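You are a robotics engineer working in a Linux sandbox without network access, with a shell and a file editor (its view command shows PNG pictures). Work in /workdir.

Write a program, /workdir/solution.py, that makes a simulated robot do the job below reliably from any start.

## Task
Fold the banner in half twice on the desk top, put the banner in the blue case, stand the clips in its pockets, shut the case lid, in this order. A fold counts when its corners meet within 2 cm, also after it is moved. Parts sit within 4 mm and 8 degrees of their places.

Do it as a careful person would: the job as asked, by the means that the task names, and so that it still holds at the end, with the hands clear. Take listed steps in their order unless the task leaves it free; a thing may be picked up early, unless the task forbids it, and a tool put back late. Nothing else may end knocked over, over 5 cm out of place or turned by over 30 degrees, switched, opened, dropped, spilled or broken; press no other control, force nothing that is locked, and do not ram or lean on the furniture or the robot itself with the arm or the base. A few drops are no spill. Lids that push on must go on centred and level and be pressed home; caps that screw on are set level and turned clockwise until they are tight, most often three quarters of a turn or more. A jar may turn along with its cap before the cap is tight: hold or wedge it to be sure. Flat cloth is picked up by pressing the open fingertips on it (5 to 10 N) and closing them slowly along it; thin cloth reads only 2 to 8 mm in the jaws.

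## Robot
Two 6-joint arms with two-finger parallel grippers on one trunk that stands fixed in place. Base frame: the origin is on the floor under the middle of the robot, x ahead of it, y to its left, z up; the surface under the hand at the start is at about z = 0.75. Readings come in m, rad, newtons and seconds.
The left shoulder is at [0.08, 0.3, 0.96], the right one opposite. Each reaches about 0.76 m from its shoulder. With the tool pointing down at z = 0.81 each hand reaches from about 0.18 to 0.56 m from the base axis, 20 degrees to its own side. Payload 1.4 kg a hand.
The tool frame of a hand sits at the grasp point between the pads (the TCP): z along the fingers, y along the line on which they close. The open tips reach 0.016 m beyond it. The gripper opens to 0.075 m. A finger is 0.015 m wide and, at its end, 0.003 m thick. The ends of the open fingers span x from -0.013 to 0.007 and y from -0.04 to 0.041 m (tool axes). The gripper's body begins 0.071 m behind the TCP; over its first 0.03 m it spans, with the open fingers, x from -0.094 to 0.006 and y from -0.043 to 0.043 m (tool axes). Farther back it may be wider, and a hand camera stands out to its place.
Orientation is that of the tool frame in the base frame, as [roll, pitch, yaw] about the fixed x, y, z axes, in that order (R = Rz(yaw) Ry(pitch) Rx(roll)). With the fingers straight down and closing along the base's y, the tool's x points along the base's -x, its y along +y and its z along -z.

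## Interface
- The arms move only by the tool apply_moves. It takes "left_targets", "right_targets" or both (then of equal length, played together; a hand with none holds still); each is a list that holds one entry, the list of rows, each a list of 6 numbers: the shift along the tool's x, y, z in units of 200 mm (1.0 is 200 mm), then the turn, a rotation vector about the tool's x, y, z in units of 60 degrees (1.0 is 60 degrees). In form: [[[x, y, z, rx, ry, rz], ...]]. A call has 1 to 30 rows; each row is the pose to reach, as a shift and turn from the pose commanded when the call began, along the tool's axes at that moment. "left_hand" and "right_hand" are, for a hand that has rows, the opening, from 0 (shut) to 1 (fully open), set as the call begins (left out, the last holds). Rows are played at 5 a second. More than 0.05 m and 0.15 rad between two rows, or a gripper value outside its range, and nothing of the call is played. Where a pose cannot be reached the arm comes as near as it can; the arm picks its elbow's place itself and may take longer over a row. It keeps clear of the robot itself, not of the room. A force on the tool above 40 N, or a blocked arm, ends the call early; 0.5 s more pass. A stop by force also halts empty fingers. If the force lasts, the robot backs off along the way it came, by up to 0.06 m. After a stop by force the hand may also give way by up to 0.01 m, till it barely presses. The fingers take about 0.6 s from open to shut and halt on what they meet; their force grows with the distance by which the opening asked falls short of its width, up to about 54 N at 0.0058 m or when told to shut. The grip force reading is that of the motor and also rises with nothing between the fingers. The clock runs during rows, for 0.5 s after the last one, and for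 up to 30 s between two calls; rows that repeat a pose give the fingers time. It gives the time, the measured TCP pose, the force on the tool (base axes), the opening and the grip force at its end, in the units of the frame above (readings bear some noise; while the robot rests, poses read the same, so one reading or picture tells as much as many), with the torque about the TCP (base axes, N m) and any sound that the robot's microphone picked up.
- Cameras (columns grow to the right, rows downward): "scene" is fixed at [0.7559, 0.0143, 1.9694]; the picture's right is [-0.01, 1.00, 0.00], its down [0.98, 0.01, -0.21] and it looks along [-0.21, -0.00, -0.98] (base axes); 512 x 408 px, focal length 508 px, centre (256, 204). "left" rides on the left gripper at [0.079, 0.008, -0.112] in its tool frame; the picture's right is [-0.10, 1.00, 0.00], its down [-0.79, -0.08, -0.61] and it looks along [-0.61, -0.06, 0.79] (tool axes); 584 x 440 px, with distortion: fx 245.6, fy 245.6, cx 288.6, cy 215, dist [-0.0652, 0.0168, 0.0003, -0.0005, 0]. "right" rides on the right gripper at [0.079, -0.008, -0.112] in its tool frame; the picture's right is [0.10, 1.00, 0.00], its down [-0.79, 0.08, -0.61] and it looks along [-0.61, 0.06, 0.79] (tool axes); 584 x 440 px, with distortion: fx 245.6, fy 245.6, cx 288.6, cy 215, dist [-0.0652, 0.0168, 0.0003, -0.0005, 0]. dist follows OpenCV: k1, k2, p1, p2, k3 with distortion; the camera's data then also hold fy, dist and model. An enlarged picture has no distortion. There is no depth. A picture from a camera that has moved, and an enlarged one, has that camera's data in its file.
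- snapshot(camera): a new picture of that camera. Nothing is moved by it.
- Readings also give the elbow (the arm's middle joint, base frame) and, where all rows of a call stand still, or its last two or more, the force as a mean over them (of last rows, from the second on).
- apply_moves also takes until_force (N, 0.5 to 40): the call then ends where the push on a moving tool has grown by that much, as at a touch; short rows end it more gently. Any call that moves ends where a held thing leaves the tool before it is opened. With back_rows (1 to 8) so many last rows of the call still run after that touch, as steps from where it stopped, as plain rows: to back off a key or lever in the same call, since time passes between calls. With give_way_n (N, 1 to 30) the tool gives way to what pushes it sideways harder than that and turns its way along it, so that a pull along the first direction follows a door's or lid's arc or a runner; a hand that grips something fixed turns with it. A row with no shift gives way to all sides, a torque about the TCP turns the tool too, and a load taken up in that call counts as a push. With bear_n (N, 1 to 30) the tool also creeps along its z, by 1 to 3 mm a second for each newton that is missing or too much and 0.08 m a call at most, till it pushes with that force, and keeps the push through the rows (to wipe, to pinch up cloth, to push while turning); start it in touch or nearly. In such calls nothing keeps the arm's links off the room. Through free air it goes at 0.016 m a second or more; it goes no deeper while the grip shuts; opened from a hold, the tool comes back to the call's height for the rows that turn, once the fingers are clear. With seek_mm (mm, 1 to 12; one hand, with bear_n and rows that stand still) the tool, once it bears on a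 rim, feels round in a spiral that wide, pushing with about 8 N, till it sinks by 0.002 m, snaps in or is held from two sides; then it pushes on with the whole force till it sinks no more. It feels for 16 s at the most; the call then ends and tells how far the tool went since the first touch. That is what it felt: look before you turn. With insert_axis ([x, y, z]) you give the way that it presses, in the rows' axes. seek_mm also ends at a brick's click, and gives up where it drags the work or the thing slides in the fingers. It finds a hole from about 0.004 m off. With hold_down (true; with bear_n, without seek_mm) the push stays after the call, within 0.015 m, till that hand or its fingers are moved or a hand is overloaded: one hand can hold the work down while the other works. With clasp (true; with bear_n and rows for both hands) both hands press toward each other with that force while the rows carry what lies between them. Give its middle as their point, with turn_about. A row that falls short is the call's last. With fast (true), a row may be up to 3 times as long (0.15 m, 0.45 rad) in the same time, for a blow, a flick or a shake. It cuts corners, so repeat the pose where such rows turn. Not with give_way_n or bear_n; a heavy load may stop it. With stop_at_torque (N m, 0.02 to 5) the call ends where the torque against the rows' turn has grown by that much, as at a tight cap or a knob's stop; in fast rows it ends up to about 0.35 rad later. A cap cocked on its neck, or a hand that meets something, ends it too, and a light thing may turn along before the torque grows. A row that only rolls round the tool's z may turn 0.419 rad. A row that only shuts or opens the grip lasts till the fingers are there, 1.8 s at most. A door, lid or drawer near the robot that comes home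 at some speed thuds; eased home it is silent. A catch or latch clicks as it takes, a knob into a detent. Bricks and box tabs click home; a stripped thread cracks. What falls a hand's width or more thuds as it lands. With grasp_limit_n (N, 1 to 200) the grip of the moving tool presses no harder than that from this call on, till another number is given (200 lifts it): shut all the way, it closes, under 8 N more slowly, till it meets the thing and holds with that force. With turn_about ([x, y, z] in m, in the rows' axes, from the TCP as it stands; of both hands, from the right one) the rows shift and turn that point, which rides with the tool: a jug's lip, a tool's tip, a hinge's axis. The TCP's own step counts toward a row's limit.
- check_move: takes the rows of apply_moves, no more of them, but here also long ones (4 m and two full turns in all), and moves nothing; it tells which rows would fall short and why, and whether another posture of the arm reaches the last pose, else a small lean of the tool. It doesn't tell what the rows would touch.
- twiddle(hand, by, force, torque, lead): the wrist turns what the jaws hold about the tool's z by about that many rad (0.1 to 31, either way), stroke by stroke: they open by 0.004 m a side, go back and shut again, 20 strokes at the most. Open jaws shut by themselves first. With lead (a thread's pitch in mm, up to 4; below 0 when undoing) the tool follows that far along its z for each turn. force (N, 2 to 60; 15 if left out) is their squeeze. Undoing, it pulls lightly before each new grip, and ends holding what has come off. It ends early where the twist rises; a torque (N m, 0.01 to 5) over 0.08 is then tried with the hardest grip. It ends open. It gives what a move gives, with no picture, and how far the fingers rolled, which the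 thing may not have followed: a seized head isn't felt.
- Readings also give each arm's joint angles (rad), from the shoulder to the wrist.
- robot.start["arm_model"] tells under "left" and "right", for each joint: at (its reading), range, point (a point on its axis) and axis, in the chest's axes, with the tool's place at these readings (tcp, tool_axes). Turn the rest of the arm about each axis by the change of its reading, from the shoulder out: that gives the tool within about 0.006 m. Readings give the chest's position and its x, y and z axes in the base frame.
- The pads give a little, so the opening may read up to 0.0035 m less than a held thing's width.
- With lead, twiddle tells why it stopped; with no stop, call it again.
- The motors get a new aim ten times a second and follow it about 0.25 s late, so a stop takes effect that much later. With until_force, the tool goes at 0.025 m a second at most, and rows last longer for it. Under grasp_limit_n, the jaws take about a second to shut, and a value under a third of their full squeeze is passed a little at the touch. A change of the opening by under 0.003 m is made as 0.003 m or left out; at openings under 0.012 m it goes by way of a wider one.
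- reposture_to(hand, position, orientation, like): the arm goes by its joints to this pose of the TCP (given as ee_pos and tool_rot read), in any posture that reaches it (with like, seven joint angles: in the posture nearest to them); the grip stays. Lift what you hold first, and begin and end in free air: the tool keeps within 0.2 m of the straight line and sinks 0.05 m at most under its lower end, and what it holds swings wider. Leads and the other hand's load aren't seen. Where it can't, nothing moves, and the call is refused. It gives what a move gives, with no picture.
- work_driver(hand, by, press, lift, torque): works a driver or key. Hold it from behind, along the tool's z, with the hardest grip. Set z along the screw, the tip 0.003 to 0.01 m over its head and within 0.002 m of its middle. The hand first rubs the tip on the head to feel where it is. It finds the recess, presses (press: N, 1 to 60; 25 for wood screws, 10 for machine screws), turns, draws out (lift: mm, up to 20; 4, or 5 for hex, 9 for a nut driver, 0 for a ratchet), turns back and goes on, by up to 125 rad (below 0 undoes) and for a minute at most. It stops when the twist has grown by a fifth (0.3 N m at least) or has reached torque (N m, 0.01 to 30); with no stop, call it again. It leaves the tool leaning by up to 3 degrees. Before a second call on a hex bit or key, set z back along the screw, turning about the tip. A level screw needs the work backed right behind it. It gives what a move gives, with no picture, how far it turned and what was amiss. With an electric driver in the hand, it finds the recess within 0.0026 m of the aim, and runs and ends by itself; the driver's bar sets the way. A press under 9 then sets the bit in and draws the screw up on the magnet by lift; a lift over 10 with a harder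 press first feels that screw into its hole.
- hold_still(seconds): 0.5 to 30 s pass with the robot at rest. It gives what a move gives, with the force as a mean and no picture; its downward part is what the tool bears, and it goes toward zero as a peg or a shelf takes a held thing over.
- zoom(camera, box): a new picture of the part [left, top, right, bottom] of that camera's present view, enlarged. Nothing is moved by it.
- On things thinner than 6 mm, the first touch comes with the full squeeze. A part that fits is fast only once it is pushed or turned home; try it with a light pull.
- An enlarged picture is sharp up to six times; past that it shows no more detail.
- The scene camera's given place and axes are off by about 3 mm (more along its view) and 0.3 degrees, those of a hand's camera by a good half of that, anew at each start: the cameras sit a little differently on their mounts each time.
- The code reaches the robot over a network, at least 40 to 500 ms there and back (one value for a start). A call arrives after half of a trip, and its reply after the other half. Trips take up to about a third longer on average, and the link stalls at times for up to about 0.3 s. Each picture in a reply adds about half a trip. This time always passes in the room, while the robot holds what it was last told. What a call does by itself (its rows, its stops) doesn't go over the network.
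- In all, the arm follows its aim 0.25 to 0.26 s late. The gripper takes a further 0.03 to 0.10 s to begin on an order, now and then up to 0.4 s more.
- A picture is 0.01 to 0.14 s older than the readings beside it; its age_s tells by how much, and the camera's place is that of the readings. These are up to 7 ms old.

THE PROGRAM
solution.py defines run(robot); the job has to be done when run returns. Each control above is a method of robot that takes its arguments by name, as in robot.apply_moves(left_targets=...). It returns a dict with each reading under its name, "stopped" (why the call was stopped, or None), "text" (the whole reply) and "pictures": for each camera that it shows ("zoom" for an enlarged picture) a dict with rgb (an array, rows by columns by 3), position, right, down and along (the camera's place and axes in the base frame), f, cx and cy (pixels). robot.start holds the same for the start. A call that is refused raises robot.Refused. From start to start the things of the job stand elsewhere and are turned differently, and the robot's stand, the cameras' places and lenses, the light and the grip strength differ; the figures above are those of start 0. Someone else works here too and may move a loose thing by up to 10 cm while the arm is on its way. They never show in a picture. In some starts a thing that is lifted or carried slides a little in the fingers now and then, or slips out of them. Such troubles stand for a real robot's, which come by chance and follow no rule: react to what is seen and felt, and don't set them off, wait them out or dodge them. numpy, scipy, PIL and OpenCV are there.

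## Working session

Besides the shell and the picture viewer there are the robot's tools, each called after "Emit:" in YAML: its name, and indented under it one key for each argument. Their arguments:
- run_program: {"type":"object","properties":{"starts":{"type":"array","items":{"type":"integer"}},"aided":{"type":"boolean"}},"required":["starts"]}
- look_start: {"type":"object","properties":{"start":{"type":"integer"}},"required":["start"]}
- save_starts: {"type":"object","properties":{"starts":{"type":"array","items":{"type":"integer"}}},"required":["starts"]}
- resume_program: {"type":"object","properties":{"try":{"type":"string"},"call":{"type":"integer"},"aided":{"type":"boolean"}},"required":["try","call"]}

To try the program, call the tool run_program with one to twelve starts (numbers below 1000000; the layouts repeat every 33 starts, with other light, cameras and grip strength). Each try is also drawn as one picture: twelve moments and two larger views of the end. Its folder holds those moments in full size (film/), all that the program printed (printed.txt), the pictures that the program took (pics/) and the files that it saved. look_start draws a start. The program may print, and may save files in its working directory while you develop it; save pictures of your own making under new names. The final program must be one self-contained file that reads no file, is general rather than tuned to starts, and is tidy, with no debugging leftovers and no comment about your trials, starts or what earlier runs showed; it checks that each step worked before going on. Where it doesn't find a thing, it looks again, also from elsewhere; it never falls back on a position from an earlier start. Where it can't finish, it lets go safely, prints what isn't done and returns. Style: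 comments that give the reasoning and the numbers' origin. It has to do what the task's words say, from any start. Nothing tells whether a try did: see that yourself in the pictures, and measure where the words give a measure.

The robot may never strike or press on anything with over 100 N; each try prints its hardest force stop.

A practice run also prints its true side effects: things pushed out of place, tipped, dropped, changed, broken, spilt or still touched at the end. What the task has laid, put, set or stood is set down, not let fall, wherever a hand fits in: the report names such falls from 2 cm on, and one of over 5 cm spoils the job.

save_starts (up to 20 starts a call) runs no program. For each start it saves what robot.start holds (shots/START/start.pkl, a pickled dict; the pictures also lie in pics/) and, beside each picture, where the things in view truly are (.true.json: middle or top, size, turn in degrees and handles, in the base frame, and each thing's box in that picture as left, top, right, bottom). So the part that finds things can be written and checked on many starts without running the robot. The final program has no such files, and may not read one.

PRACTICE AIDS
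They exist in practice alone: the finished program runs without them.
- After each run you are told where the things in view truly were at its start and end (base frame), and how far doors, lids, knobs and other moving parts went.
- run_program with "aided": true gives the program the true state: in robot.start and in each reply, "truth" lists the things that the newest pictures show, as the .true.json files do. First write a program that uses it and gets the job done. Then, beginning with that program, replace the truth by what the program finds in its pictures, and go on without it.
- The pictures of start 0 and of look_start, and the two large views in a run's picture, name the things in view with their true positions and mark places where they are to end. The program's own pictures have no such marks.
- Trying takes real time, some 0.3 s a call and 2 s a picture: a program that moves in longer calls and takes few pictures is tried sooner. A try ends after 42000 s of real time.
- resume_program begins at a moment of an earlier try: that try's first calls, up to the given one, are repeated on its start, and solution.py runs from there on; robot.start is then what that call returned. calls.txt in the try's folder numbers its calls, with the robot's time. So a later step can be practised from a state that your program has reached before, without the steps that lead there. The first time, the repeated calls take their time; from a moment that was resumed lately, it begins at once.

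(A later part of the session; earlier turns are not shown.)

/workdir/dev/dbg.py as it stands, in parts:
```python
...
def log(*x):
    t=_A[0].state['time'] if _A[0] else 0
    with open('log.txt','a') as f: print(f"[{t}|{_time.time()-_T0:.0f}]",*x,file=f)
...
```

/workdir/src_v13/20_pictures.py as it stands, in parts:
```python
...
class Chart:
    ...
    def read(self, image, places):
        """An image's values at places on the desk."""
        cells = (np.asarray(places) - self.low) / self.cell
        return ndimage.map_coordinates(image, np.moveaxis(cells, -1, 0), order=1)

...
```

```bash
cd /workdir; for s in 35 42 43 44 45 46 48 50 53 57 58 62; do grep -E "keel (ridge|right)" runs/048_start$s/log.txt | cut -c1-130 | sed "s/^/$s /"; done; cat dev/hp.py dev/shots.py
```

```text
42 [315.1|2238]   keel ridge [[15,200,1],[12,190,2],[28,-187,2],[30,-189,1]] [0.0396, 0.0396]
42 [334.1|2394]   keel right [[5,188,1],[-8,161,1],[15,-175,2],[26,-188,1]] [0.0396, 0.003]
42 [817.3|6426]   keel ridge [[27,-195,7],[28,-194,6],[13,199,1],[8,194,1]] [0.04, 0.0403]
42 [841.4|6582]   keel right [[21,-192,7],[24,-192,5],[3,186,1],[-1,180,1]] [0.04, 0.0026]
44 [914.0|7187]   keel ridge [[16,197,6],[14,193,5],[17,-195,2],[14,-193,2]] [0.0401, 0.0398]
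44 [935.4|7358]   keel right [[-12,168,2],[-3,175,8],[14,-192,2],[0,-174,1]] [0.0401, 0.0031]
45 [457.3|3394]   keel ridge [[16,189,5],[15,193,1],[16,-194,1],[17,-192,8]] [0.0403, 0.0401]
45 [479.3|3537]   keel right [[6,178,5],[5,182,1],[16,-193,1],[17,-192,9]] [0.0403, 0.0027]
45 [895.0|6717]   keel ridge [[17,-198,2],[18,-193,11],[17,196,3],[16,197,1]] [0.0403, 0.0401]
45 [921.5|6898]   keel right [[-3,-173,1],[-2,-166,11],[1,182,4],[14,195,1]] [0.0403, 0.0029]
46 [753.0|5821]   keel ridge [[18,197,1],[18,188,10],[32,-186,3],[35,-189,1]] [0.04, 0.04]
46 [772.2|5917]   keel right [[18,191,1],[12,170,10],[22,-180,4],[31,-189,1]] [0.04, 0.0021]
50 [295.9|2053]   keel ridge [[22,204,1],[15,198,1],[18,-198,2],[17,-198,1]] [0.04, 0.0395]
50 [315.6|2175]   keel right [[18,199,1],[8,187,1],[7,-187,1],[14,-197,1]] [0.04, 0.0019]
50 [790.7|6284]   keel ridge [[34,202,1],[31,196,2],[27,-194,3],[24,-200,2]] [0.0397, 0.0402]
50 [813.4|6418]   keel right [[31,202,1],[16,182,1],[22,-188,3],[21,-196,2]] [0.0397, 0.0019]
53 [682.2|5399]   keel ridge [[32,-177,6],[33,-190,7],[20,198,1],[17,193,3]] [0.04, 0.0402]
53 [724.7|5678]   keel right [[6,-158,7],[12,-178,7],[10,187,2],[5,177,2]] [0.04, 0.0016]
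57 [863.8|6357]   keel ridge [[20,196,1],[20,194,2],[39,-202,8],[38,-201,8]] [0.04, 0.04]
57 [904.1|6601]   keel right [[-10,177,1],[-10,175,2],[42,-211,9],[41,-210,8]] [0.04, 0.0]
58 [670.7|5339]   keel ridge [[16,199,2],[15,199,1],[17,-194,1],[19,-192,11]] [0.04, 0.04]
58 [721.1|5622]   keel right [[5,186,2],[5,187,1],[11,-188,1],[-4,-169,8]] [0.04, 0.0022]
62 [353.8|2537]   keel ridge [[26,205,1],[21,195,2],[16,-194,1],[16,-196,1]] [0.0399, 0.0405]
62 [380.5|2724]   keel right [[22,202,1],[15,187,1],[4,-185,1],[15,-197,1]] [0.0399, 0.0021]
62 [759.3|5584]   keel ridge [[27,201,1],[29,200,1],[20,-195,1],[24,-187,10]] [0.0401, 0.0399]
62 [779.0|5697]   keel right [[18,190,1],[20,191,1],[15,-192,1],[19,-184,10]] [0.0401, 0.0032]
# hp.py RUN cols W  start:cam:from:to ...   hand pictures by sim time, turned upright and cropped
import sys,glob,cv2,numpy as np,re,os
R,cols,W=sys.argv[1],int(sys.argv[2]),int(sys.argv[3]); ims=[]
crop=[int(x) for x in os.environ.get('CROP','150,130,430,400').split(',')]
for spec in sys.argv[4:]:
    s,cam,a,b=spec.split(':'); d=f'/workdir/runs/{R}_start{s}'
    calls=[l.split() for l in open(d+'/calls.txt') if l[0].isdigit()]
    shots=[float(c[1]) for c in calls if c[3] in('snapshot','zoom')]
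    fs=sorted([f for f in glob.glob(d+'/pics/*.png') if not os.path.basename(f).startswith('000')],key=lambda f:int(os.path.basename(f).split('_')[0]))
    assert len(fs)==len(shots),(len(fs),len(shots))
    for f,t in zip(fs,shots):
        if float(a)<=t<=float(b) and any(c in os.path.basename(f) for c in cam.split(',')):
            i=cv2.imread(f)
            if 'left' in f or 'right' in f: i=i[crop[1]:crop[3],crop[0]:crop[2]][::-1,::-1]
            i=np.clip(i*1.35,0,255).astype(np.uint8); k=W/i.shape[1]; i=cv2.resize(i,None,fx=k,fy=k,interpolation=cv2.INTER_CUBIC)
            o=np.zeros((W*9//10,W,3),np.uint8); o[:min(len(o),len(i))]=i[:len(o),:W]
            cv2.putText(o,f'{s} {t:.0f} {os.path.basename(f).split("_")[1][0]}',(3,16),0,.55,(0,255,255),2); ims.append(o)
ims+=[ims[0]*0]*(-len(ims)%cols)
cv2.imwrite('/workdir/v/a.png',np.vstack([np.hstack(ims[k:k+cols]) for k in range(0,len(ims),cols)])); print(len(ims))
import sys,glob,cv2,numpy as np
R,cols,W=sys.argv[1],int(sys.argv[2]),int(sys.argv[3])
fs=[f for r in R.split(',') for f in sorted(glob.glob(f'/workdir/runs/{r}/'+(sys.argv[4] if len(sys.argv)>4 else 'shot*.jpg')))]
ims=[]
for f in fs:
    i=cv2.imread(f); k=W/max(i.shape[:2]); i=cv2.resize(i,None,fx=k,fy=k,interpolation=cv2.INTER_AREA); o=np.zeros((W,W,3),np.uint8); o[:len(i),:i.shape[1]]=i[:W,:W]
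    if '*' in R or ',' in R: cv2.putText(o,f.split('/')[-2][4:],(3,W-5),0,.45,(0,255,255),1)
    ims.append(o)
ims+=[ims[0]*0]*(-len(ims)%cols)
cv2.imwrite('/workdir/v/a.png',np.vstack([np.hstack(ims[k:k+cols]) for k in range(0,len(ims),cols)])); print(len(fs))
```

```bash
cd /workdir; python3 - <<'P'
import re,glob
from collections import Counter
C=Counter()
for d in sorted(glob.glob('runs/04[68]_start*')):
    L=open(d+'/log.txt').read().splitlines()
    for i,l in enumerate(L):
        m=re.search(r'\[([\d.]+)\|.*pinch (\w) .* ang (\d+) .*askew (\d+).*gap ([\d.]+)',l)
        if not m: continue
        t,h,ang,ask,g=float(m[1]),m[2],int(m[3]),int(m[4]),float(m[5])
        kind='pleat' if ang==180 else 'tip'
        hand={'l':'left','r':'right'}[h]
        drop=None
        for k in L[i+1:i+14]:
            tt=float(re.match(r'\[([\d.]+)',k)[1]) if k.startswith('[') else t
            if re.search(r'pinch '+h,k) or ' sheet ' in k: break
            if 'left the tool' in k and hand in k and tt>t+.1: drop=tt-t;break
        b='empty' if g<.0011 else '1.1-2.4' if g<.0024 else '2.4-4' if g<.004 else '4-7' if g<.007 else 'wedge'
        C[kind,b,drop is not None]+=1
for k in sorted(C): print(k,C[k])
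P
grep -h "left the tool" runs/048_start4[456]/log.txt | head -8; grep -c "ROUND diagonal" runs/048*/log.txt | tr '\n' ' '
```

```text
('pleat', '1.1-2.4', False) 326
('pleat', '2.4-4', False) 18
('pleat', '4-7', False) 1
('pleat', 'empty', False) 6
('pleat', 'wedge', False) 12
('pleat', 'wedge', True) 2
('tip', '1.1-2.4', False) 201
('tip', '1.1-2.4', True) 41
('tip', '2.4-4', False) 20
('tip', '2.4-4', True) 8
('tip', '4-7', False) 1
('tip', 'empty', False) 14
('tip', 'empty', True) 3
('tip', 'wedge', False) 8
('tip', 'wedge', True) 4
[139.3|912] STOP row 1 (left hand): the held thing left the tool
[196.1|1508] STOP row 9 (right hand): the held thing left the tool
[367.9|3049] STOP row 1 (left hand): the held thing left the tool
[369.6|3075] STOP row 1 (left hand): the held thing left the tool
[450.2|3668] STOP row 1 (left hand): the held thing left the tool
[491.5|3954] STOP row 1 (left hand): the held thing left the tool
[532.4|4222] STOP row 1 (left hand): the held thing left the tool
[639.7|5260] STOP row 1 (left hand): the held thing left the tool
runs/048_start35/log.txt:4 runs/048_start42/log.txt:2 runs/048_start43/log.txt:4 runs/048_start44/log.txt:4 runs/048_start45/log.txt:4 runs/048_start46/log.txt:5 runs/048_start48/log.txt:4 runs/048_start50/log.txt:5 runs/048_start53/log.txt:3 runs/048_start57/log.txt:3 runs/048_start58/log.txt:4 runs/048_start62/log.txt:2 
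```

```bash
cd /workdir; for s in 35 42 43 44 45 46 48 50 53 57 58 62; do echo -n "$s: "; grep -E "ROUND|FOLD|UNFOLD|taut|TIME UP" runs/048_start$s/log.txt | grep -v "^.*   taut" | sed -E 's/^\[([0-9]+)[^ ]* +/\1 /; s/ROUND diagonal.*/D/; s/ROUND turn True/T+/; s/ROUND turn False/T-/; s/ true ([0-9]+) (True|False).*/=\1\2/; s/FOLD/F/; s/^[0-9]+ taut /~/; s/UNF True/U/; s/True/y/; s/False/n/; s/ \[\[.*//' | tr '\n' ' '; echo; done
```

```text
35: 45 D ~443 ~497 ~379 191 T+ ~383 269 F1=26n 269 U ~392 309 D ~397 ~387 ~464 ~363 487 T- ~385 526 T+ ~384 566 T- ~383 605 T+ ~387 644 T- ~384 684 T+ ~388 725 D ~496 ~380 839 T+ ~383 879 T- ~384 920 T+ ~386 960 T- ~385 1001 T+ ~386 1041 T- ~383 1081 D 1097 TIME UP 
42: 66 D ~467 ~371 183 T+ ~381 270 F1=9y 396 F2 148 32 420 F3=29n 447 D ~475 ~358 562 T- ~383 607 T+ ~383 687 F1=27n 687 U ~389 772 F1=8y 900 F2 151 13 922 F3=12y 1099 TIME UP 
43: 107 D 215 D 266 D ~396 ~343 ~389 ~445 ~354 487 T+ ~380 532 T- ~388 573 T+ ~379 653 F1=19n 653 U ~396 696 T- ~382 739 T+ ~386 819 F1=43n 819 U ~394 899 F1=26n 899 U ~392 943 D ~361 ~344 ~363 ~386 1097 TIME UP 
44: 77 D ~295 ~446 209 D ~467 ~324 319 T- ~376 360 T- ~390 402 T+ ~381 442 T- ~370 484 T+ ~385 524 T- ~379 566 D ~493 ~355 675 T+ ~381 716 T- ~373 757 T+ ~372 796 T+ ~385 873 F1=5y 995 F2 157 38 1015 F3=38n 1042 D ~389 1099 TIME UP 
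45: 78 D 131 D ~362 ~393 ~392 ~422 ~354 337 T+ ~383 416 F1=10y 536 F2 152 15 557 F3=14n 583 D ~466 ~363 692 T+ ~384 733 T- ~387 774 T+ ~385 853 F1=11y 979 F2 180 88 983 D ~414 ~424 ~392 1098 TIME UP 
46: 67 D 132 D ~463 ~321 247 T+ ~379 341 F1=17n 341 U 376 D ~413 ~425 ~489 ~361 565 T- ~378 611 T+ ~385 703 F1=17y 831 F2 161 63 854 F3=71n 941 D ~488 ~351 1062 D 1099 TIME UP 
48: 71 D ~321 ~364 ~350 ~358 238 T+ ~368 282 T+ ~368 325 T+ ~374 409 F1=23n 409 U ~391 494 F1=14n 494 U ~390 533 D ~393 ~373 ~386 ~319 709 D ~410 ~295 ~394 ~409 884 D ~358 ~362 ~449 ~370 1067 T+ ~373 1096 TIME UP 
50: 65 D ~495 ~372 175 T+ ~384 254 F1=10y 320 U ~399 364 D ~389 ~373 ~347 ~373 531 D ~357 ~443 ~363 673 T+ ~386 749 F1=5y 817 U ~393 860 D ~374 ~347 ~372 ~383 1021 D ~392 1099 TIME UP 
53: 64 D ~474 ~358 174 T+ ~383 220 T- ~384 265 T+ ~380 343 F1=28n 343 U ~390 385 D ~360 ~421 ~490 ~365 560 T+ ~381 640 F1=6y 729 U ~380 774 D ~345 ~409 ~464 ~361 946 T- ~392 988 T+ ~380 1064 F1=41y 1097 TIME UP 
57: 98 D ~467 ~357 222 T- ~380 269 T- ~383 313 T+ ~381 411 F1=68n 411 U ~384 457 D ~370 ~394 ~366 ~440 ~390 684 T+ ~375 731 T+ ~381 819 F1=2y 909 U ~367 954 D ~410 ~364 ~366 ~358 1098 TIME UP 
58: 62 D ~463 ~256 ~491 ~358 251 T+ ~383 332 F1=28n 332 U ~400 373 D ~450 ~450 ~327 511 T- ~337 552 T+ ~378 630 F1=11y 727 U ~396 770 D ~358 ~358 ~357 ~349 928 D ~372 ~340 ~357 ~409 1099 TIME UP 
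62: 69 D ~392 ~469 ~333 232 T+ ~388 311 F1=11y 385 U ~395 427 D ~418 ~434 ~444 ~345 602 T- ~382 642 T+ ~382 717 F1=13y 831 F2 151 12 856 F3=5y 
```

```bash
cd /workdir; cat src/70_clips.py src/35_clipview.py
```

```text
# ---------------------------------------------------------------------------------------------
# The clips
# ---------------------------------------------------------------------------------------------

CLIP_GRIP_HEIGHT = 0.016  # of the fingertips over the clip's foot: they stay above the pockets' frame
CLIP_HOVER = 0.045  # from here the hand camera sees all of the clip past the fingers
CLIP_PACE = 0.25  # a clip that slips out at this speed is too slow to topple
# A pocket leaves 1.2 mm a side and the arm hits a place to about 2 mm, so the clip goes in leaning, one corner first.
# Across and along the pocket: the lean, how far from the far walls the corner enters, how far past them the hand aims.
POCKET_LEAN, POCKET_ENTRY, POCKET_OVER = np.array([0.2, 0.16]), 0.005, np.array([0.007, 0.01])
POCKET_PRESS = 0.003  # the hand aims this far under what the clip rides on


class Hold:
    """A way for a hand to hold a clip: the hand's yaw and tilt, and the clip's yaw against the hand's."""

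    def __init__(self, hand, yaw, tilt, twist, opening):
        self.hand, self.yaw, self.tilt, self.twist, self.opening = hand, yaw, tilt, twist, opening
        self.high = 0.0  # how much higher than planned the fingers took it

    def pose(self, place, yaw, rise=0.0):
        """The hand's pose when the held clip stands at a place. Tilted fingers reach a little past its middle."""
        axes = tool(yaw, self.tilt)
        past, lower = (0.006 * self.tilt, 0.004) if self.tilt else (-0.003, 0.0)
        return at(place + past * heading(yaw), CLIP_GRIP_HEIGHT - lower + rise) - TIP * axes[:, 2], axes


class PocketView:
    """A pocket and the held clip as one picture shows both, so that the errors of arm and camera drop out.

    The seat is the shift of the clip's foot from the TCP and its turn, in the tool's axes.
    """

    def __init__(self, floor, axes, seat):
        self.floor, self.axes, self.seat = floor, axes, seat

    def foot(self, pose):
        """Where the clip's foot is against the pocket's floor when the hand has this pose."""
        return (pose[0] + pose[1] @ self.seat[:3] - self.floor) @ self.axes

    def pose(self, yaw, shift, height, lean=(0, 0)):
        """The hand's pose with the clip's foot this far from the pocket's floor, and its top leaning that way."""
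        axes = self.axes @ turn(np.append(across(lean), 0)) @ tool(yaw) @ turn(-self.seat[3:])
        return self.floor + self.axes @ np.append(shift, height) - axes @ self.seat[:3], axes


class ClipHands(Crew):
    """Picks clips up, moves them about the desk and stands them in the pockets."""

    def __init__(self, arms, eyes):
        super().__init__(arms, eyes)
        self.others, self.outline = [], np.zeros((0, 2))  # the clips and the banner that a hand has to keep off

    def survey(self, count):
        """The clips on the desk; if the scene camera shows fewer than so many, the hands' cameras look too."""
        self.park()
        clips = self.eyes.clips()
        for camera in self.other_views() if len(clips) < count else ():
            clips += [new for new in self.eyes.clips(camera)
                      if new.match > 0.6 and all(norm(new.place - clip.place) > 0.035 for clip in clips)]
            if len(clips) >= count:
                break
        return clips

    def room(self, hand, pose, opening):
        """How far fingers, gripper and camera stay from the case and from what lies on the desk, taken as 35 mm high."""
        fingers = [[x, side * (opening / 2 + 0.006), 0.008, 0.007] for side in (-1, 1) for x in (-0.008, 0.003)]
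        spheres = np.vstack([fingers, HAND_SPHERES[[0, 1, 2, 3, 8, 9]]])
        middles = pose[0] + spheres[:, :3] @ pose[1].T
        things = np.vstack([self.outline] + [other.solid().edges()[0][:, :2] for other in self.others])
        level = np.linalg.norm(middles[:, None, :2] - things, axis=-1).min(1, initial=1)
        gaps = np.hypot(level, np.maximum(middles[:, 2] - DESK_Z - 0.035, 0)) - spheres[:, 3]
        return min(gaps.min(), self.case.clearance(hand, pose), off_trunk(hand, pose))

    def hold_for(self, hand, clip, then=None):
        """The best way to take a clip, with which the hand can also stand it at the place then; None if there is none.

        The right hand takes it as the pockets need it: upright and across its width.
        """
        out, best, least = outward(hand, clip.place), None, np.inf
        ways = product(range(4), (0, -0.25, 0.25, -0.5, 0.5), np.arange(0, 0.91, 0.1))
        for quarter, off, tilt in ways if hand == "left" else product((0, 2), [0], [0]):
            yaw = out + wrap(clip.yaw + quarter * np.pi / 2 + off - out)
            cost = 1.2 * (quarter % 2) + 4 * abs(off) + 2 * tilt + 0.3 * abs(yaw - out)
            if cost > least or abs(yaw - out) > MOST_TWIST:
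                continue
            width = 2 * (CLIP_HALF[0] * abs(np.sin(yaw - clip.yaw)) + CLIP_HALF[1] * abs(np.cos(yaw - clip.yaw)))
            hold = Hold(hand, yaw, tilt, quarter * np.pi / 2, width + (0.01 if clip.foot > 0 else 0.018))
            poses = [hold.pose(clip.place, yaw)] + ([] if then is None else [hold.pose(then, outward(hand, then))])
            if min(joint_room(hand, *pose, elbow=0) for pose in poses) > 0.05:
                cost += 200 * max(0.0, 0.008 - self.room(hand, poses[0], hold.opening)) - 4 * min(joint_room(hand, *poses[0]) - 0.1, 0)
                if cost < least:
                    best, least = hold, cost
        return best

    def sight(self, hand, clip):
        """The clip nearest to an expected one as the hand's camera shows it, or None."""
        camera = self.eyes.from_hand(hand)
        patches = [patch for patch in orange_patches(camera) if norm(patch[0] - clip.place) < 0.15]
        if not patches:
            return None
        _, mask = min(patches, key=lambda patch: norm(patch[0] - clip.place))
        seen = min(fit_clips(camera, mask, clip.foot, 0.005), key=lambda seen: norm(seen.place - clip.place))
        log('sight', hand[0], mm(seen.place - clip.place), round(np.degrees(seen.yaw)), 'foot', mm(seen.foot), round(seen.match, 2))
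        return seen if seen.match > 0.45 else None

    def pick(self, hand, clip, then=None):
        """Returns the hold, or None if the clip wasn't got. It may have been moved meanwhile, so the hand looks first."""
        arms = self.arms
        for _ in range(3):
            self.others = [other for other in self.others if norm(other.place - clip.place) > 0.022]
            hold = self.hold_for(hand, clip, then)
            if hold is None:
                return None
            self.travel({hand: within_reach(hand, hold.pose(clip.place, hold.yaw, CLIP_HOVER))}, {hand: hold.opening}, wait=1)
            seen = self.sight(hand, clip)
            if seen is None:
                return None
            turned = wrap(seen.yaw - clip.yaw, np.pi)
            if norm(seen.place - clip.place) < 0.02 and abs(turned) < 0.25:
                break
            clip = Clip(*seen.place, seen.yaw, clip.foot)
        else:
            return None
        hold.yaw += turned
        arms.go(hand, within_reach(hand, hold.pose(seen.place, hold.yaw, seen.foot + 0.025)), speed=0.1, wait=1)
        lag = (arms.aim[hand][0] - arms.pose(hand)[0])[:2]
        arms.go(hand, hold.pose(seen.place + lag, hold.yaw, seen.foot), speed=0.06)
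        log('pick', hand[0], mm(seen.place), 'yaw', round(np.degrees(hold.yaw)), 'tilt', round(hold.tilt, 1), 'twist', round(hold.twist, 1), 'off', mm(arms.pose(hand)[0] - hold.pose(seen.place, hold.yaw, seen.foot)[0]))
        arms.grip({hand: 0.0}, grasp_limit_n=30)
        hold.high = arms.pose(hand)[0][2] - hold.pose(seen.place, hold.yaw, seen.foot)[0][2]
        log('gap', arms.gap(hand))
        if self.has_clip(hand):
            return hold
        arms.grip({hand: hold.opening})
        return None

    def has_clip(self, hand):
        return 0.019 < self.arms.gap(hand) < 0.05

    def put(self, hold, place, yaw):
        """Stand the held clip on the desk, with the hand at the given yaw. Returns whether it came along."""
        arms, hand = self.arms, hold.hand
        if self.travel({hand: within_reach(hand, hold.pose(place, yaw, 0.02))}, height=0.09, pace=CLIP_PACE):
            arms.grip({hand: 0.0})
        if not self.has_clip(hand):
            return False
        # Aiming a little into the desk, the soft arm makes sure that the clip stands before the fingers open.
        arms.go(hand, within_reach(hand, hold.pose(place, yaw, 0.012)), hold.pose(place, yaw, hold.high - 0.005), speed=[0.15, 0.05])
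        log('put', hand[0], mm(place), 'off', mm(arms.pose(hand)[0] - hold.pose(place, yaw, hold.high)[0]), arms.state[hand + '_force'])
        arms.grip({hand: hold.opening})
        arms.go(hand, within_reach(hand, hold.pose(place, yaw, 0.04)), speed=0.12)
        return True

    def clear_lane(self):
        """Move the clips that stand where the banner has to be spread into a row at the desk top's left end."""
        side, moved = self.eyes.first_case.place[1], False
        for _ in range(8):
            clips = self.survey(len(POCKET_YS))
            self.outline = self.eyes.banner().line[::5]
            inside = [clip for clip in clips if clip.place[1] < side + 0.72
                      and (clip.place[0] < self.edge + 0.4 or np.linalg.norm(self.outline - clip.place, axis=1).min(initial=1) < 0.05)]
            if not inside:
                break
            clip = max(inside, key=lambda clip: clip.place[1] - clip.place[0])
            self.others = [other for other in clips if other is not clip]
            spots = [np.array([self.edge + x, side + y]) for y in (0.785, 0.86) for x in np.arange(0.045, 0.34, 0.01)]
            spot = next(spot for spot in spots if all(norm(spot - other.place) > 0.068 for other in self.others))
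            hold = self.pick("left", clip, spot)
            if hold:
                self.put(hold, spot, outward("left", spot))
            moved = True
        self.outline = self.outline[:0]
        return moved

    def set_out(self, hold):
        """Stand the held clip where the right hand can take it upright. Returns it, or None if it was lost."""
        best, least = None, np.inf
        for x, y in product(np.arange(0.05, 0.3, 0.02), np.arange(0.21, 0.6, 0.02)):
            place = np.array([self.edge + x, self.case.place[1] + y])
            cost = max(norm(place - ARM_ROOT["right"]) - 0.42, 0) * 20 + norm(place - ARM_ROOT[hold.hand])
            if cost < least and all(norm(place - other.place) > 0.085 for other in self.others):
                # Its length is to point toward the right arm, as far as the hand's yaw allows.
                out = outward(hold.hand, place)
                yaw = out + np.clip(wrap(outward("right", place) + hold.twist - out, np.pi), hold.tilt - 1.3, 1.3 - hold.tilt)
                pose = hold.pose(place, yaw)
                if joint_room(hold.hand, *pose) > 0.1 and self.room(hold.hand, pose, hold.opening) > 0.01:
                    best, least = (place, yaw), cost
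        return Clip(*best[0], best[1] - hold.twist) if self.put(hold, *best) else None

    def view_pocket(self, pocket, seat):
        """What the right hand's camera shows of a pocket and the held clip, or None."""
        camera, (point, axes) = self.eyes.from_hand("right"), self.arms.pose("right")
        case = self.eyes.case_from("right", camera)
        if case is None:
            return None
        screen = CASE_BODY.placed(*case).as_screen()
        seat, _, match = fit_edges(lambda v: (CLIP.placed(point + axes @ v[:3], axes @ turn(v[3:]) @ POINTING_DOWN) + screen, camera),
                                   seat, [0.003, 0.002, 0.002, 0.01, 0.04, 0.01], orangeness(camera.rgb), (14, 7, 4, 3), camera.hidden)
        view = PocketView(case[0] + case[1] @ [POCKET_X, pocket, CASE_FLOOR], case[1], seat)
        log('  seat', (seat[:3] * 1000).round(1), np.degrees(seat[3:]).round(1), round(match, 2), 'off', mm(view.foot((point, axes))))
        dbg_pocket(self, pocket)
        return view if match > 0.35 else None

    def insert(self, hold, pocket, yaw):
        """Stand the clip that the right hand holds in a pocket; yaw is the hand's against the case. Returns whether it is in."""
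        arms = self.arms
        seat = np.array([-0.003, 0, TIP + CLIP_GRIP_HEIGHT + hold.high, 0, 0, 0])
        above = self.case.point([POCKET_X, pocket, seat[2] + CASE_RIM + 0.012]), tool(self.case.yaw + yaw)
        if self.travel({"right": above}, height=0.095, wait=1, pace=CLIP_PACE):
            return False
        view = self.view_pocket(pocket, seat)
        # Leaning away from the case's near wall and toward its middle keeps the fingers off the walls.
        way, half = np.array([1.0, -np.sign(pocket)]), np.array(CLIP_HALF[::-1])
        lean, entry, over = POCKET_LEAN * way, -POCKET_ENTRY * way, POCKET_OVER * way
        # The foot's heights at which the low corner is on the floor, level with the frame, and the high edges rest on the frame.
        down = half @ POCKET_LEAN
        level = down + FRAME_TOP - CASE_FLOOR
        deep, shallow = np.sort(level - (half + POCKET_HALF - POCKET_ENTRY) * POCKET_LEAN)
        # The low corner dips in; sliding on, it meets the pocket's two walls, and the high edges slip off the frame.
        steps = [(entry, shallow, lean), ([over[0], entry[1]], deep, lean), (over * [0.7, 1], deep - 0.002, lean),
                 (0.0012 * way, down, lean), (0 * way, 0, 0 * lean)]
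        for attempt in range(4):
            if view is None:
                return False
            if attempt:
                arms.go("right", view.pose(yaw, [0, 0], level + 0.015), speed=0.06)
            arms.go("right", view.pose(yaw, entry, level + 0.012, lean), view.pose(yaw, entry, level + 0.005, lean), speed=0.04, wait=1)
            view = self.view_pocket(pocket, view.seat)
            if view is None:
                return False
            lag = arms.aim["right"][0] - arms.pose("right")[0]
            for shift, height, leaning in steps:
                point, axes = view.pose(yaw, shift, height - POCKET_PRESS, leaning)
                if arms.go("right", (point + lag, axes), speed=0.025):
                    break
            log('  in', mm(view.foot(arms.pose("right"))), arms.state['right_force'])
            if self.has_clip("right") and view.foot(arms.pose("right"))[2] < 0.004:
                arms.grip({"right": 0.031})
                arms.go("right", raised(arms.aim["right"], 0.05), speed=0.08)
                dbg_seated(self, pocket)
                return True
        return False

    def stand_clips(self):
        """Each clip goes from the left hand over the desk to the right one, which alone reaches all pockets."""
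        for _ in range(12):
            self.park()
            self.locate_case()
            filled, astray = self.eyes.clips_at_case()
            # The hand faces the way that its wrist turns most easily, and has the filled pockets behind it.
            side = 1 if outward("right", self.case.point([POCKET_X, 0, 0])) > self.case.yaw else -1
            empty = [pocket for pocket in POCKET_YS[::side] if pocket not in filled]
            if not empty:
                return
            self.others = astray or self.survey(len(empty))
            if not self.others:
                raise Trouble("a clip is not to be seen")
            clip = min(self.others, key=lambda clip: norm(clip.place - ARM_ROOT["right"]))
            if not astray and norm(clip.place - ARM_ROOT["right"]) > 0.46:
                hold = self.pick("left", min(self.others, key=lambda clip: norm(clip.place - ARM_ROOT["left"])))
                clip = hold and self.set_out(hold)
                self.park()
            hold = clip and self.pick("right", clip)
            if hold and not self.insert(hold, empty[0], side * np.pi / 2) and self.has_clip("right"):
                self.set_out(hold)
        raise Trouble("not all clips would go into the pockets")
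# ---------------------------------------------------------------------------------------------
# Seeing the clips
# ---------------------------------------------------------------------------------------------

CLEAR = 0.75  # a clip that stands free bears out over 0.9 of its outline, a wrong fit under 0.6


class Clip:
    """Where a clip stands on the desk; its yaw is that of its length, and counts up to half a turn."""

    def __init__(self, x, y, yaw, foot=0.0, match=1.0):
        self.place, self.yaw, self.foot = np.array([x, y]), yaw, foot
        self.match = match  # the share of its outline that a picture bore out

    def solid(self):
        return CLIP.placed(at(self.place, self.foot), yawed(self.yaw))

    def corners(self):
        half = np.array([*CLIP_HALF, CLIP_HEIGHT])
        return at(self.place, self.foot) + box_corners(half * [-1, -1, 0], half) @ yawed(self.yaw).T


def place_of(camera, mask):
    """About where a clip stands that shows as this patch."""
    return camera.on_plane(np.argwhere(mask).mean(0)[None, ::-1], CLIP_HEIGHT / 2)[0]


def orange_patches(camera):
    """The orange patches that are as large as one to three clips on the desk would show there, as (place, mask)."""
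    orange = ((orangeness(camera.rgb) > 0.5) & ~camera.hidden).astype(np.uint8)
    count, labels, stats, middles = cv2.connectedComponentsWithStats(cv2.morphologyEx(orange, cv2.MORPH_CLOSE, disc(1)))
    patches = []
    for label in range(1, count):
        place = camera.on_plane(middles[label][None], CLIP_HEIGHT / 2)[0]
        expected = cv2.contourArea(cv2.convexHull(camera.pixels(Clip(*place, 0).corners()).astype(np.float32)))
        if 0.3 * expected < stats[label, cv2.CC_STAT_AREA] < 3.5 * expected:
            patches.append((place, labels == label))
    return patches


def fit_clip(camera, mask, foot=0.0, foot_doubt=0.001):
    """The clip that shows as this patch."""
    def overlap(yaw):
        drawn = np.zeros(mask.shape, np.uint8)
        fill_hull(drawn, camera.pixels(Clip(*place, yaw).corners()))
        return (mask & (drawn > 0)).sum() / (mask | (drawn > 0)).sum()

    def fitted(yaw):
        numbers, _, match = fit_edges(lambda v: (Clip(*v).solid(), camera), [*place, yaw, foot], [0.01, 0.01, 0.3, foot_doubt],
                                      orangeness(camera.rgb), (max(3, size / 6), max(3, size / 12), 3), camera.hidden)
        return Clip(*numbers, match)

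    place, size = place_of(camera, mask), np.sqrt(mask.sum())
    yaw = max(np.arange(0, np.pi, np.pi / 12), key=overlap)
    clip = fitted(yaw)
    return clip if clip.match > CLEAR else max([clip] + [fitted(yaw + k * np.pi / 4) for k in (1, 2, 3)], key=lambda clip: clip.match)


def fit_clips(camera, mask, *foot):
    """The clip that shows as this patch, or the two or three that stand so close that they run together in it."""
    spots = np.argwhere(mask)
    off = spots - spots.mean(0)
    order = np.argsort(off @ np.linalg.svd(off, full_matrices=False)[2][0])
    clips = []
    for count in (1, 2, 3):
        for part in np.array_split(spots[order], count):
            piece = np.zeros_like(mask)
            piece[tuple(part.T)] = True
            clips.append(fit_clip(camera, piece, *foot))
        if max(clip.match for clip in clips) > CLEAR:
            break
    clips.sort(key=lambda clip: -clip.match)
    return [clip for rank, clip in enumerate(clips) if (rank == 0 or clip.match > 0.5)
            and all(norm(clip.place - better.place) > 2 * CLIP_HALF[1] for better in clips[:rank] if better.match > 0.5)]


def seated_in(camera, origin, axes, pocket):
    """Whether a picture shows a clip seated in this pocket of the case at that origin and with those axes.

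    One that sits on the frame or leans would show 4 mm or more off the middle, or with another outline.
    """
    screen = CASE_BODY.placed(origin, axes).as_screen()

    def build(off):
        return CLIP.placed(origin + axes @ [POCKET_X + off[0], pocket + off[1], CASE_FLOOR], axes @ yawed(np.pi / 2 + off[2])) + screen, camera

    off, _, match = fit_edges(build, np.zeros(3), [0.002, 0.002, 0.05], orangeness(camera.rgb), (7, 4, 3), camera.hidden)
    log('  seated', pocket, (off[:2] * 1000).round(1), round(np.degrees(off[2])), round(match, 2))
    return np.abs(off[:2]).max() < 0.0035 and abs(off[2]) < 0.12 and match > 0.4
```

```bash
cd /workdir; head -42 runs/048_start43/log.txt | cut -c1-210; grep -n -B8 -A3 "CASE MOVED" runs/048_start53/log.txt | cut -c1-200 | head -40
```

```text
[1.8|10] case [482,-255] [-1.000e-01  1.051e+02] 0.88
[1.8|12] cal scene [-6.7 18.4 -1.6] [-0.76 -0.34  0.09] 0.91
[5.5|20] cal right [ 0.5 -1.2  2.5] [-0.79  3.13  0.25] 0.94
[8.2|30] cal right [2.  0.2 0.6] [ 0.28 -0.29  0.41] 0.75
[11.9|42] cal right [ 5.2 -1.4  1.7] [ 0.09  0.39 -0.17] 0.94
[17.6|57] cal left [13.9  8.6 -4.6] [ 3.47  0.68 -4.09] 0.81
[19.8|65] cal left [-1.5 -0.  -0.4] [-0.27 -0.53  0.4 ] 0.79
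[23.3|75] clips [('[546,290]', 90, np.float64(0.76)), ('[432,423]', 60, np.float64(0.99)), ('[535,390]', 101, np.float64(0.99)), ('[565,466]', 47, np.float64(0.95))]
[25.9|83] cal clips 4 [ 0.8  3.6 -0.3] [-1.54 -0.02 -0.1 ] 0.78
[28.2|90] clips [('[546,291]', 90, np.float64(0.81)), ('[431,423]', 60, np.float64(0.99)), ('[535,390]', 101, np.float64(0.97)), ('[565,467]', 48, np.float64(1.0))]
[31.3|100] cal clips 4 [4.  7.  3.5] [-0.68  0.44 -0.76] 0.97
[34.1|108] clips [('[545,290]', 89, np.float64(0.8)), ('[430,423]', 60, np.float64(0.99)), ('[534,390]', 100, np.float64(0.97)), ('[564,466]', 47, np.float64(0.92))]
[37.1|120] sight l [-1,1] 60 foot 1 0.98
[39.9|127] pick l [430,424] yaw 60 tilt 0.0 twist 0.0 off [0,-1,1]
[41.8|133] gap 0.0244
[45.4|147] put l [352,530] off [-4,0,1] [-0.6, 1.0, 6.3]
[49.5|162] clips [('[545,290]', 90, np.float64(0.81)), ('[534,389]', 100, np.float64(0.99)), ('[349,530]', 38, np.float64(0.99)), ('[564,466]', 48, np.float64(0.95))]
[52.8|174] sight l [39,-45] 103 foot -1 0.97
[55.2|182] sight l [1,0] 103 foot 2 0.96
[57.9|189] pick l [574,345] yaw 103 tilt 0.0 twist 0.0 off [-1,4,2]
[59.6|194] gap 0.0242
[64.4|213] put l [422,530] off [-3,1,2] [0.8, -0.6, 5.7]
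[68.7|227] clips [('[545,290]', 89, np.float64(0.8)), ('[348,530]', 38, np.float64(1.0)), ('[564,466]', 47, np.float64(0.96)), ('[417,527]', 32, np.float64(1.0))]
[72.3|237] sight l [2,1] 94 foot 2 0.9
[75.2|250] pick l [546,291] yaw 4 tilt 0.1 twist 4.7 off [1,0,3]
[77.5|269] gap 0.0396
[81.5|305] put l [492,530] off [-4,5,2] [0.5, 2.0, 6.2]
[86.0|325] clips [('[348,530]', 38, np.float64(1.0)), ('[418,526]', 219, np.float64(0.38)), ('[485,536]', 112, np.float64(0.65))]
[92.4|340] clips [('[346,530]', 36, np.float64(0.97)), ('[480,537]', 101, np.float64(0.76))]
[97.8|352] clips [('[349,532]', 38, np.float64(0.99))]
[102.6|364] clips []
[107.6|379] clips []
[107.6|384] sheet [402,433] 0.26 w 218 d [92,189,216,244,272] ext [282,381] corners [('7', 74), ('11', 77)] A 0.06
[107.6|384]   TRUE 0:[12,102,28] 1:[13,-92,1] 3:[236,-42,1] 2:[166,-278,1]
[107.6|384] ROUND diagonal False
[113.6|426] STOP row 7 (left hand): FORCE 40 N (the readings are from after the stop) ([0.4033, 0.5375, 0.7697], [1.8, 0.1, 4.1], [-0.65, 0.83, 0.0, 1.5, 0.7, 1.5, 0.16], 7, [0.0, 0.05, 0.24, -0.0, -0.0, 0.01])
[126.0|498] pinch l [380,534] ang 89 yaw 42 tilt 0.0 askew 0  press -0,-1,-1 shut 0,-0,-1 up 18,-1,19 gap 0.0244
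[134.7|535]    single ['[81,67,63,78]']
[152.8|600] clips [('[573,231]', 29, np.float64(0.95)), ('[340,543]', 49, np.float64(0.62)), ('[484,535]', 109, np.float64(0.61))]
[158.9|618] clips [('[352,545]', 83, np.float64(0.61)), ('[481,536]', 127, np.float64(0.61)), ('[567,234]', 198, np.float64(0.83))]
[165.1|636] clips [('[346,549]', 50, np.float64(0.98)), ('[576,233]', 201, np.float64(0.82))]
[170.0|652] clips [('[575,237]', 30, np.float64(0.99))]
108-[476.4|3807] trailing r exp [379,15] off [24,1] from holder 349 0.3
109-[486.7|3887] pinch r [403,15] ang 85 yaw 6 tilt 0.0 askew 0  press 1,0,3 shut 20,-5,3 up 23,3,19 gap 0.0016
110-[497.5|3971] taut 490
111-[497.5|3973]    taut ['[37,50,24,2]', '[22,2,33,50]']
112-[497.5|3973] lane [294,242] 0.0 cost 6.6
113-[503.4|4021]    shaken [[5,-32,-20],[0,-47,1],[5,-17,-17],[-1,0,0]] [258,354,254,384]
114-[511.0|4080] upper right striped right 0.28
115-[514.8|4112] TIGHT ROUTE right 0.009 0.005
116:[514.8|4131] CASE MOVED [11,-13] -6
117-[517.7|4134] trailing r exp [391,156] off [-10,-19] from holder 381 0.7
118-[530.0|4221] pinch r [380,138] ang 82 yaw 104 tilt 0.5 askew 11  press -1,2,7 shut 33,12,9 up 22,1,16 gap 0.0016
119-[537.9|4283] taut 365
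```

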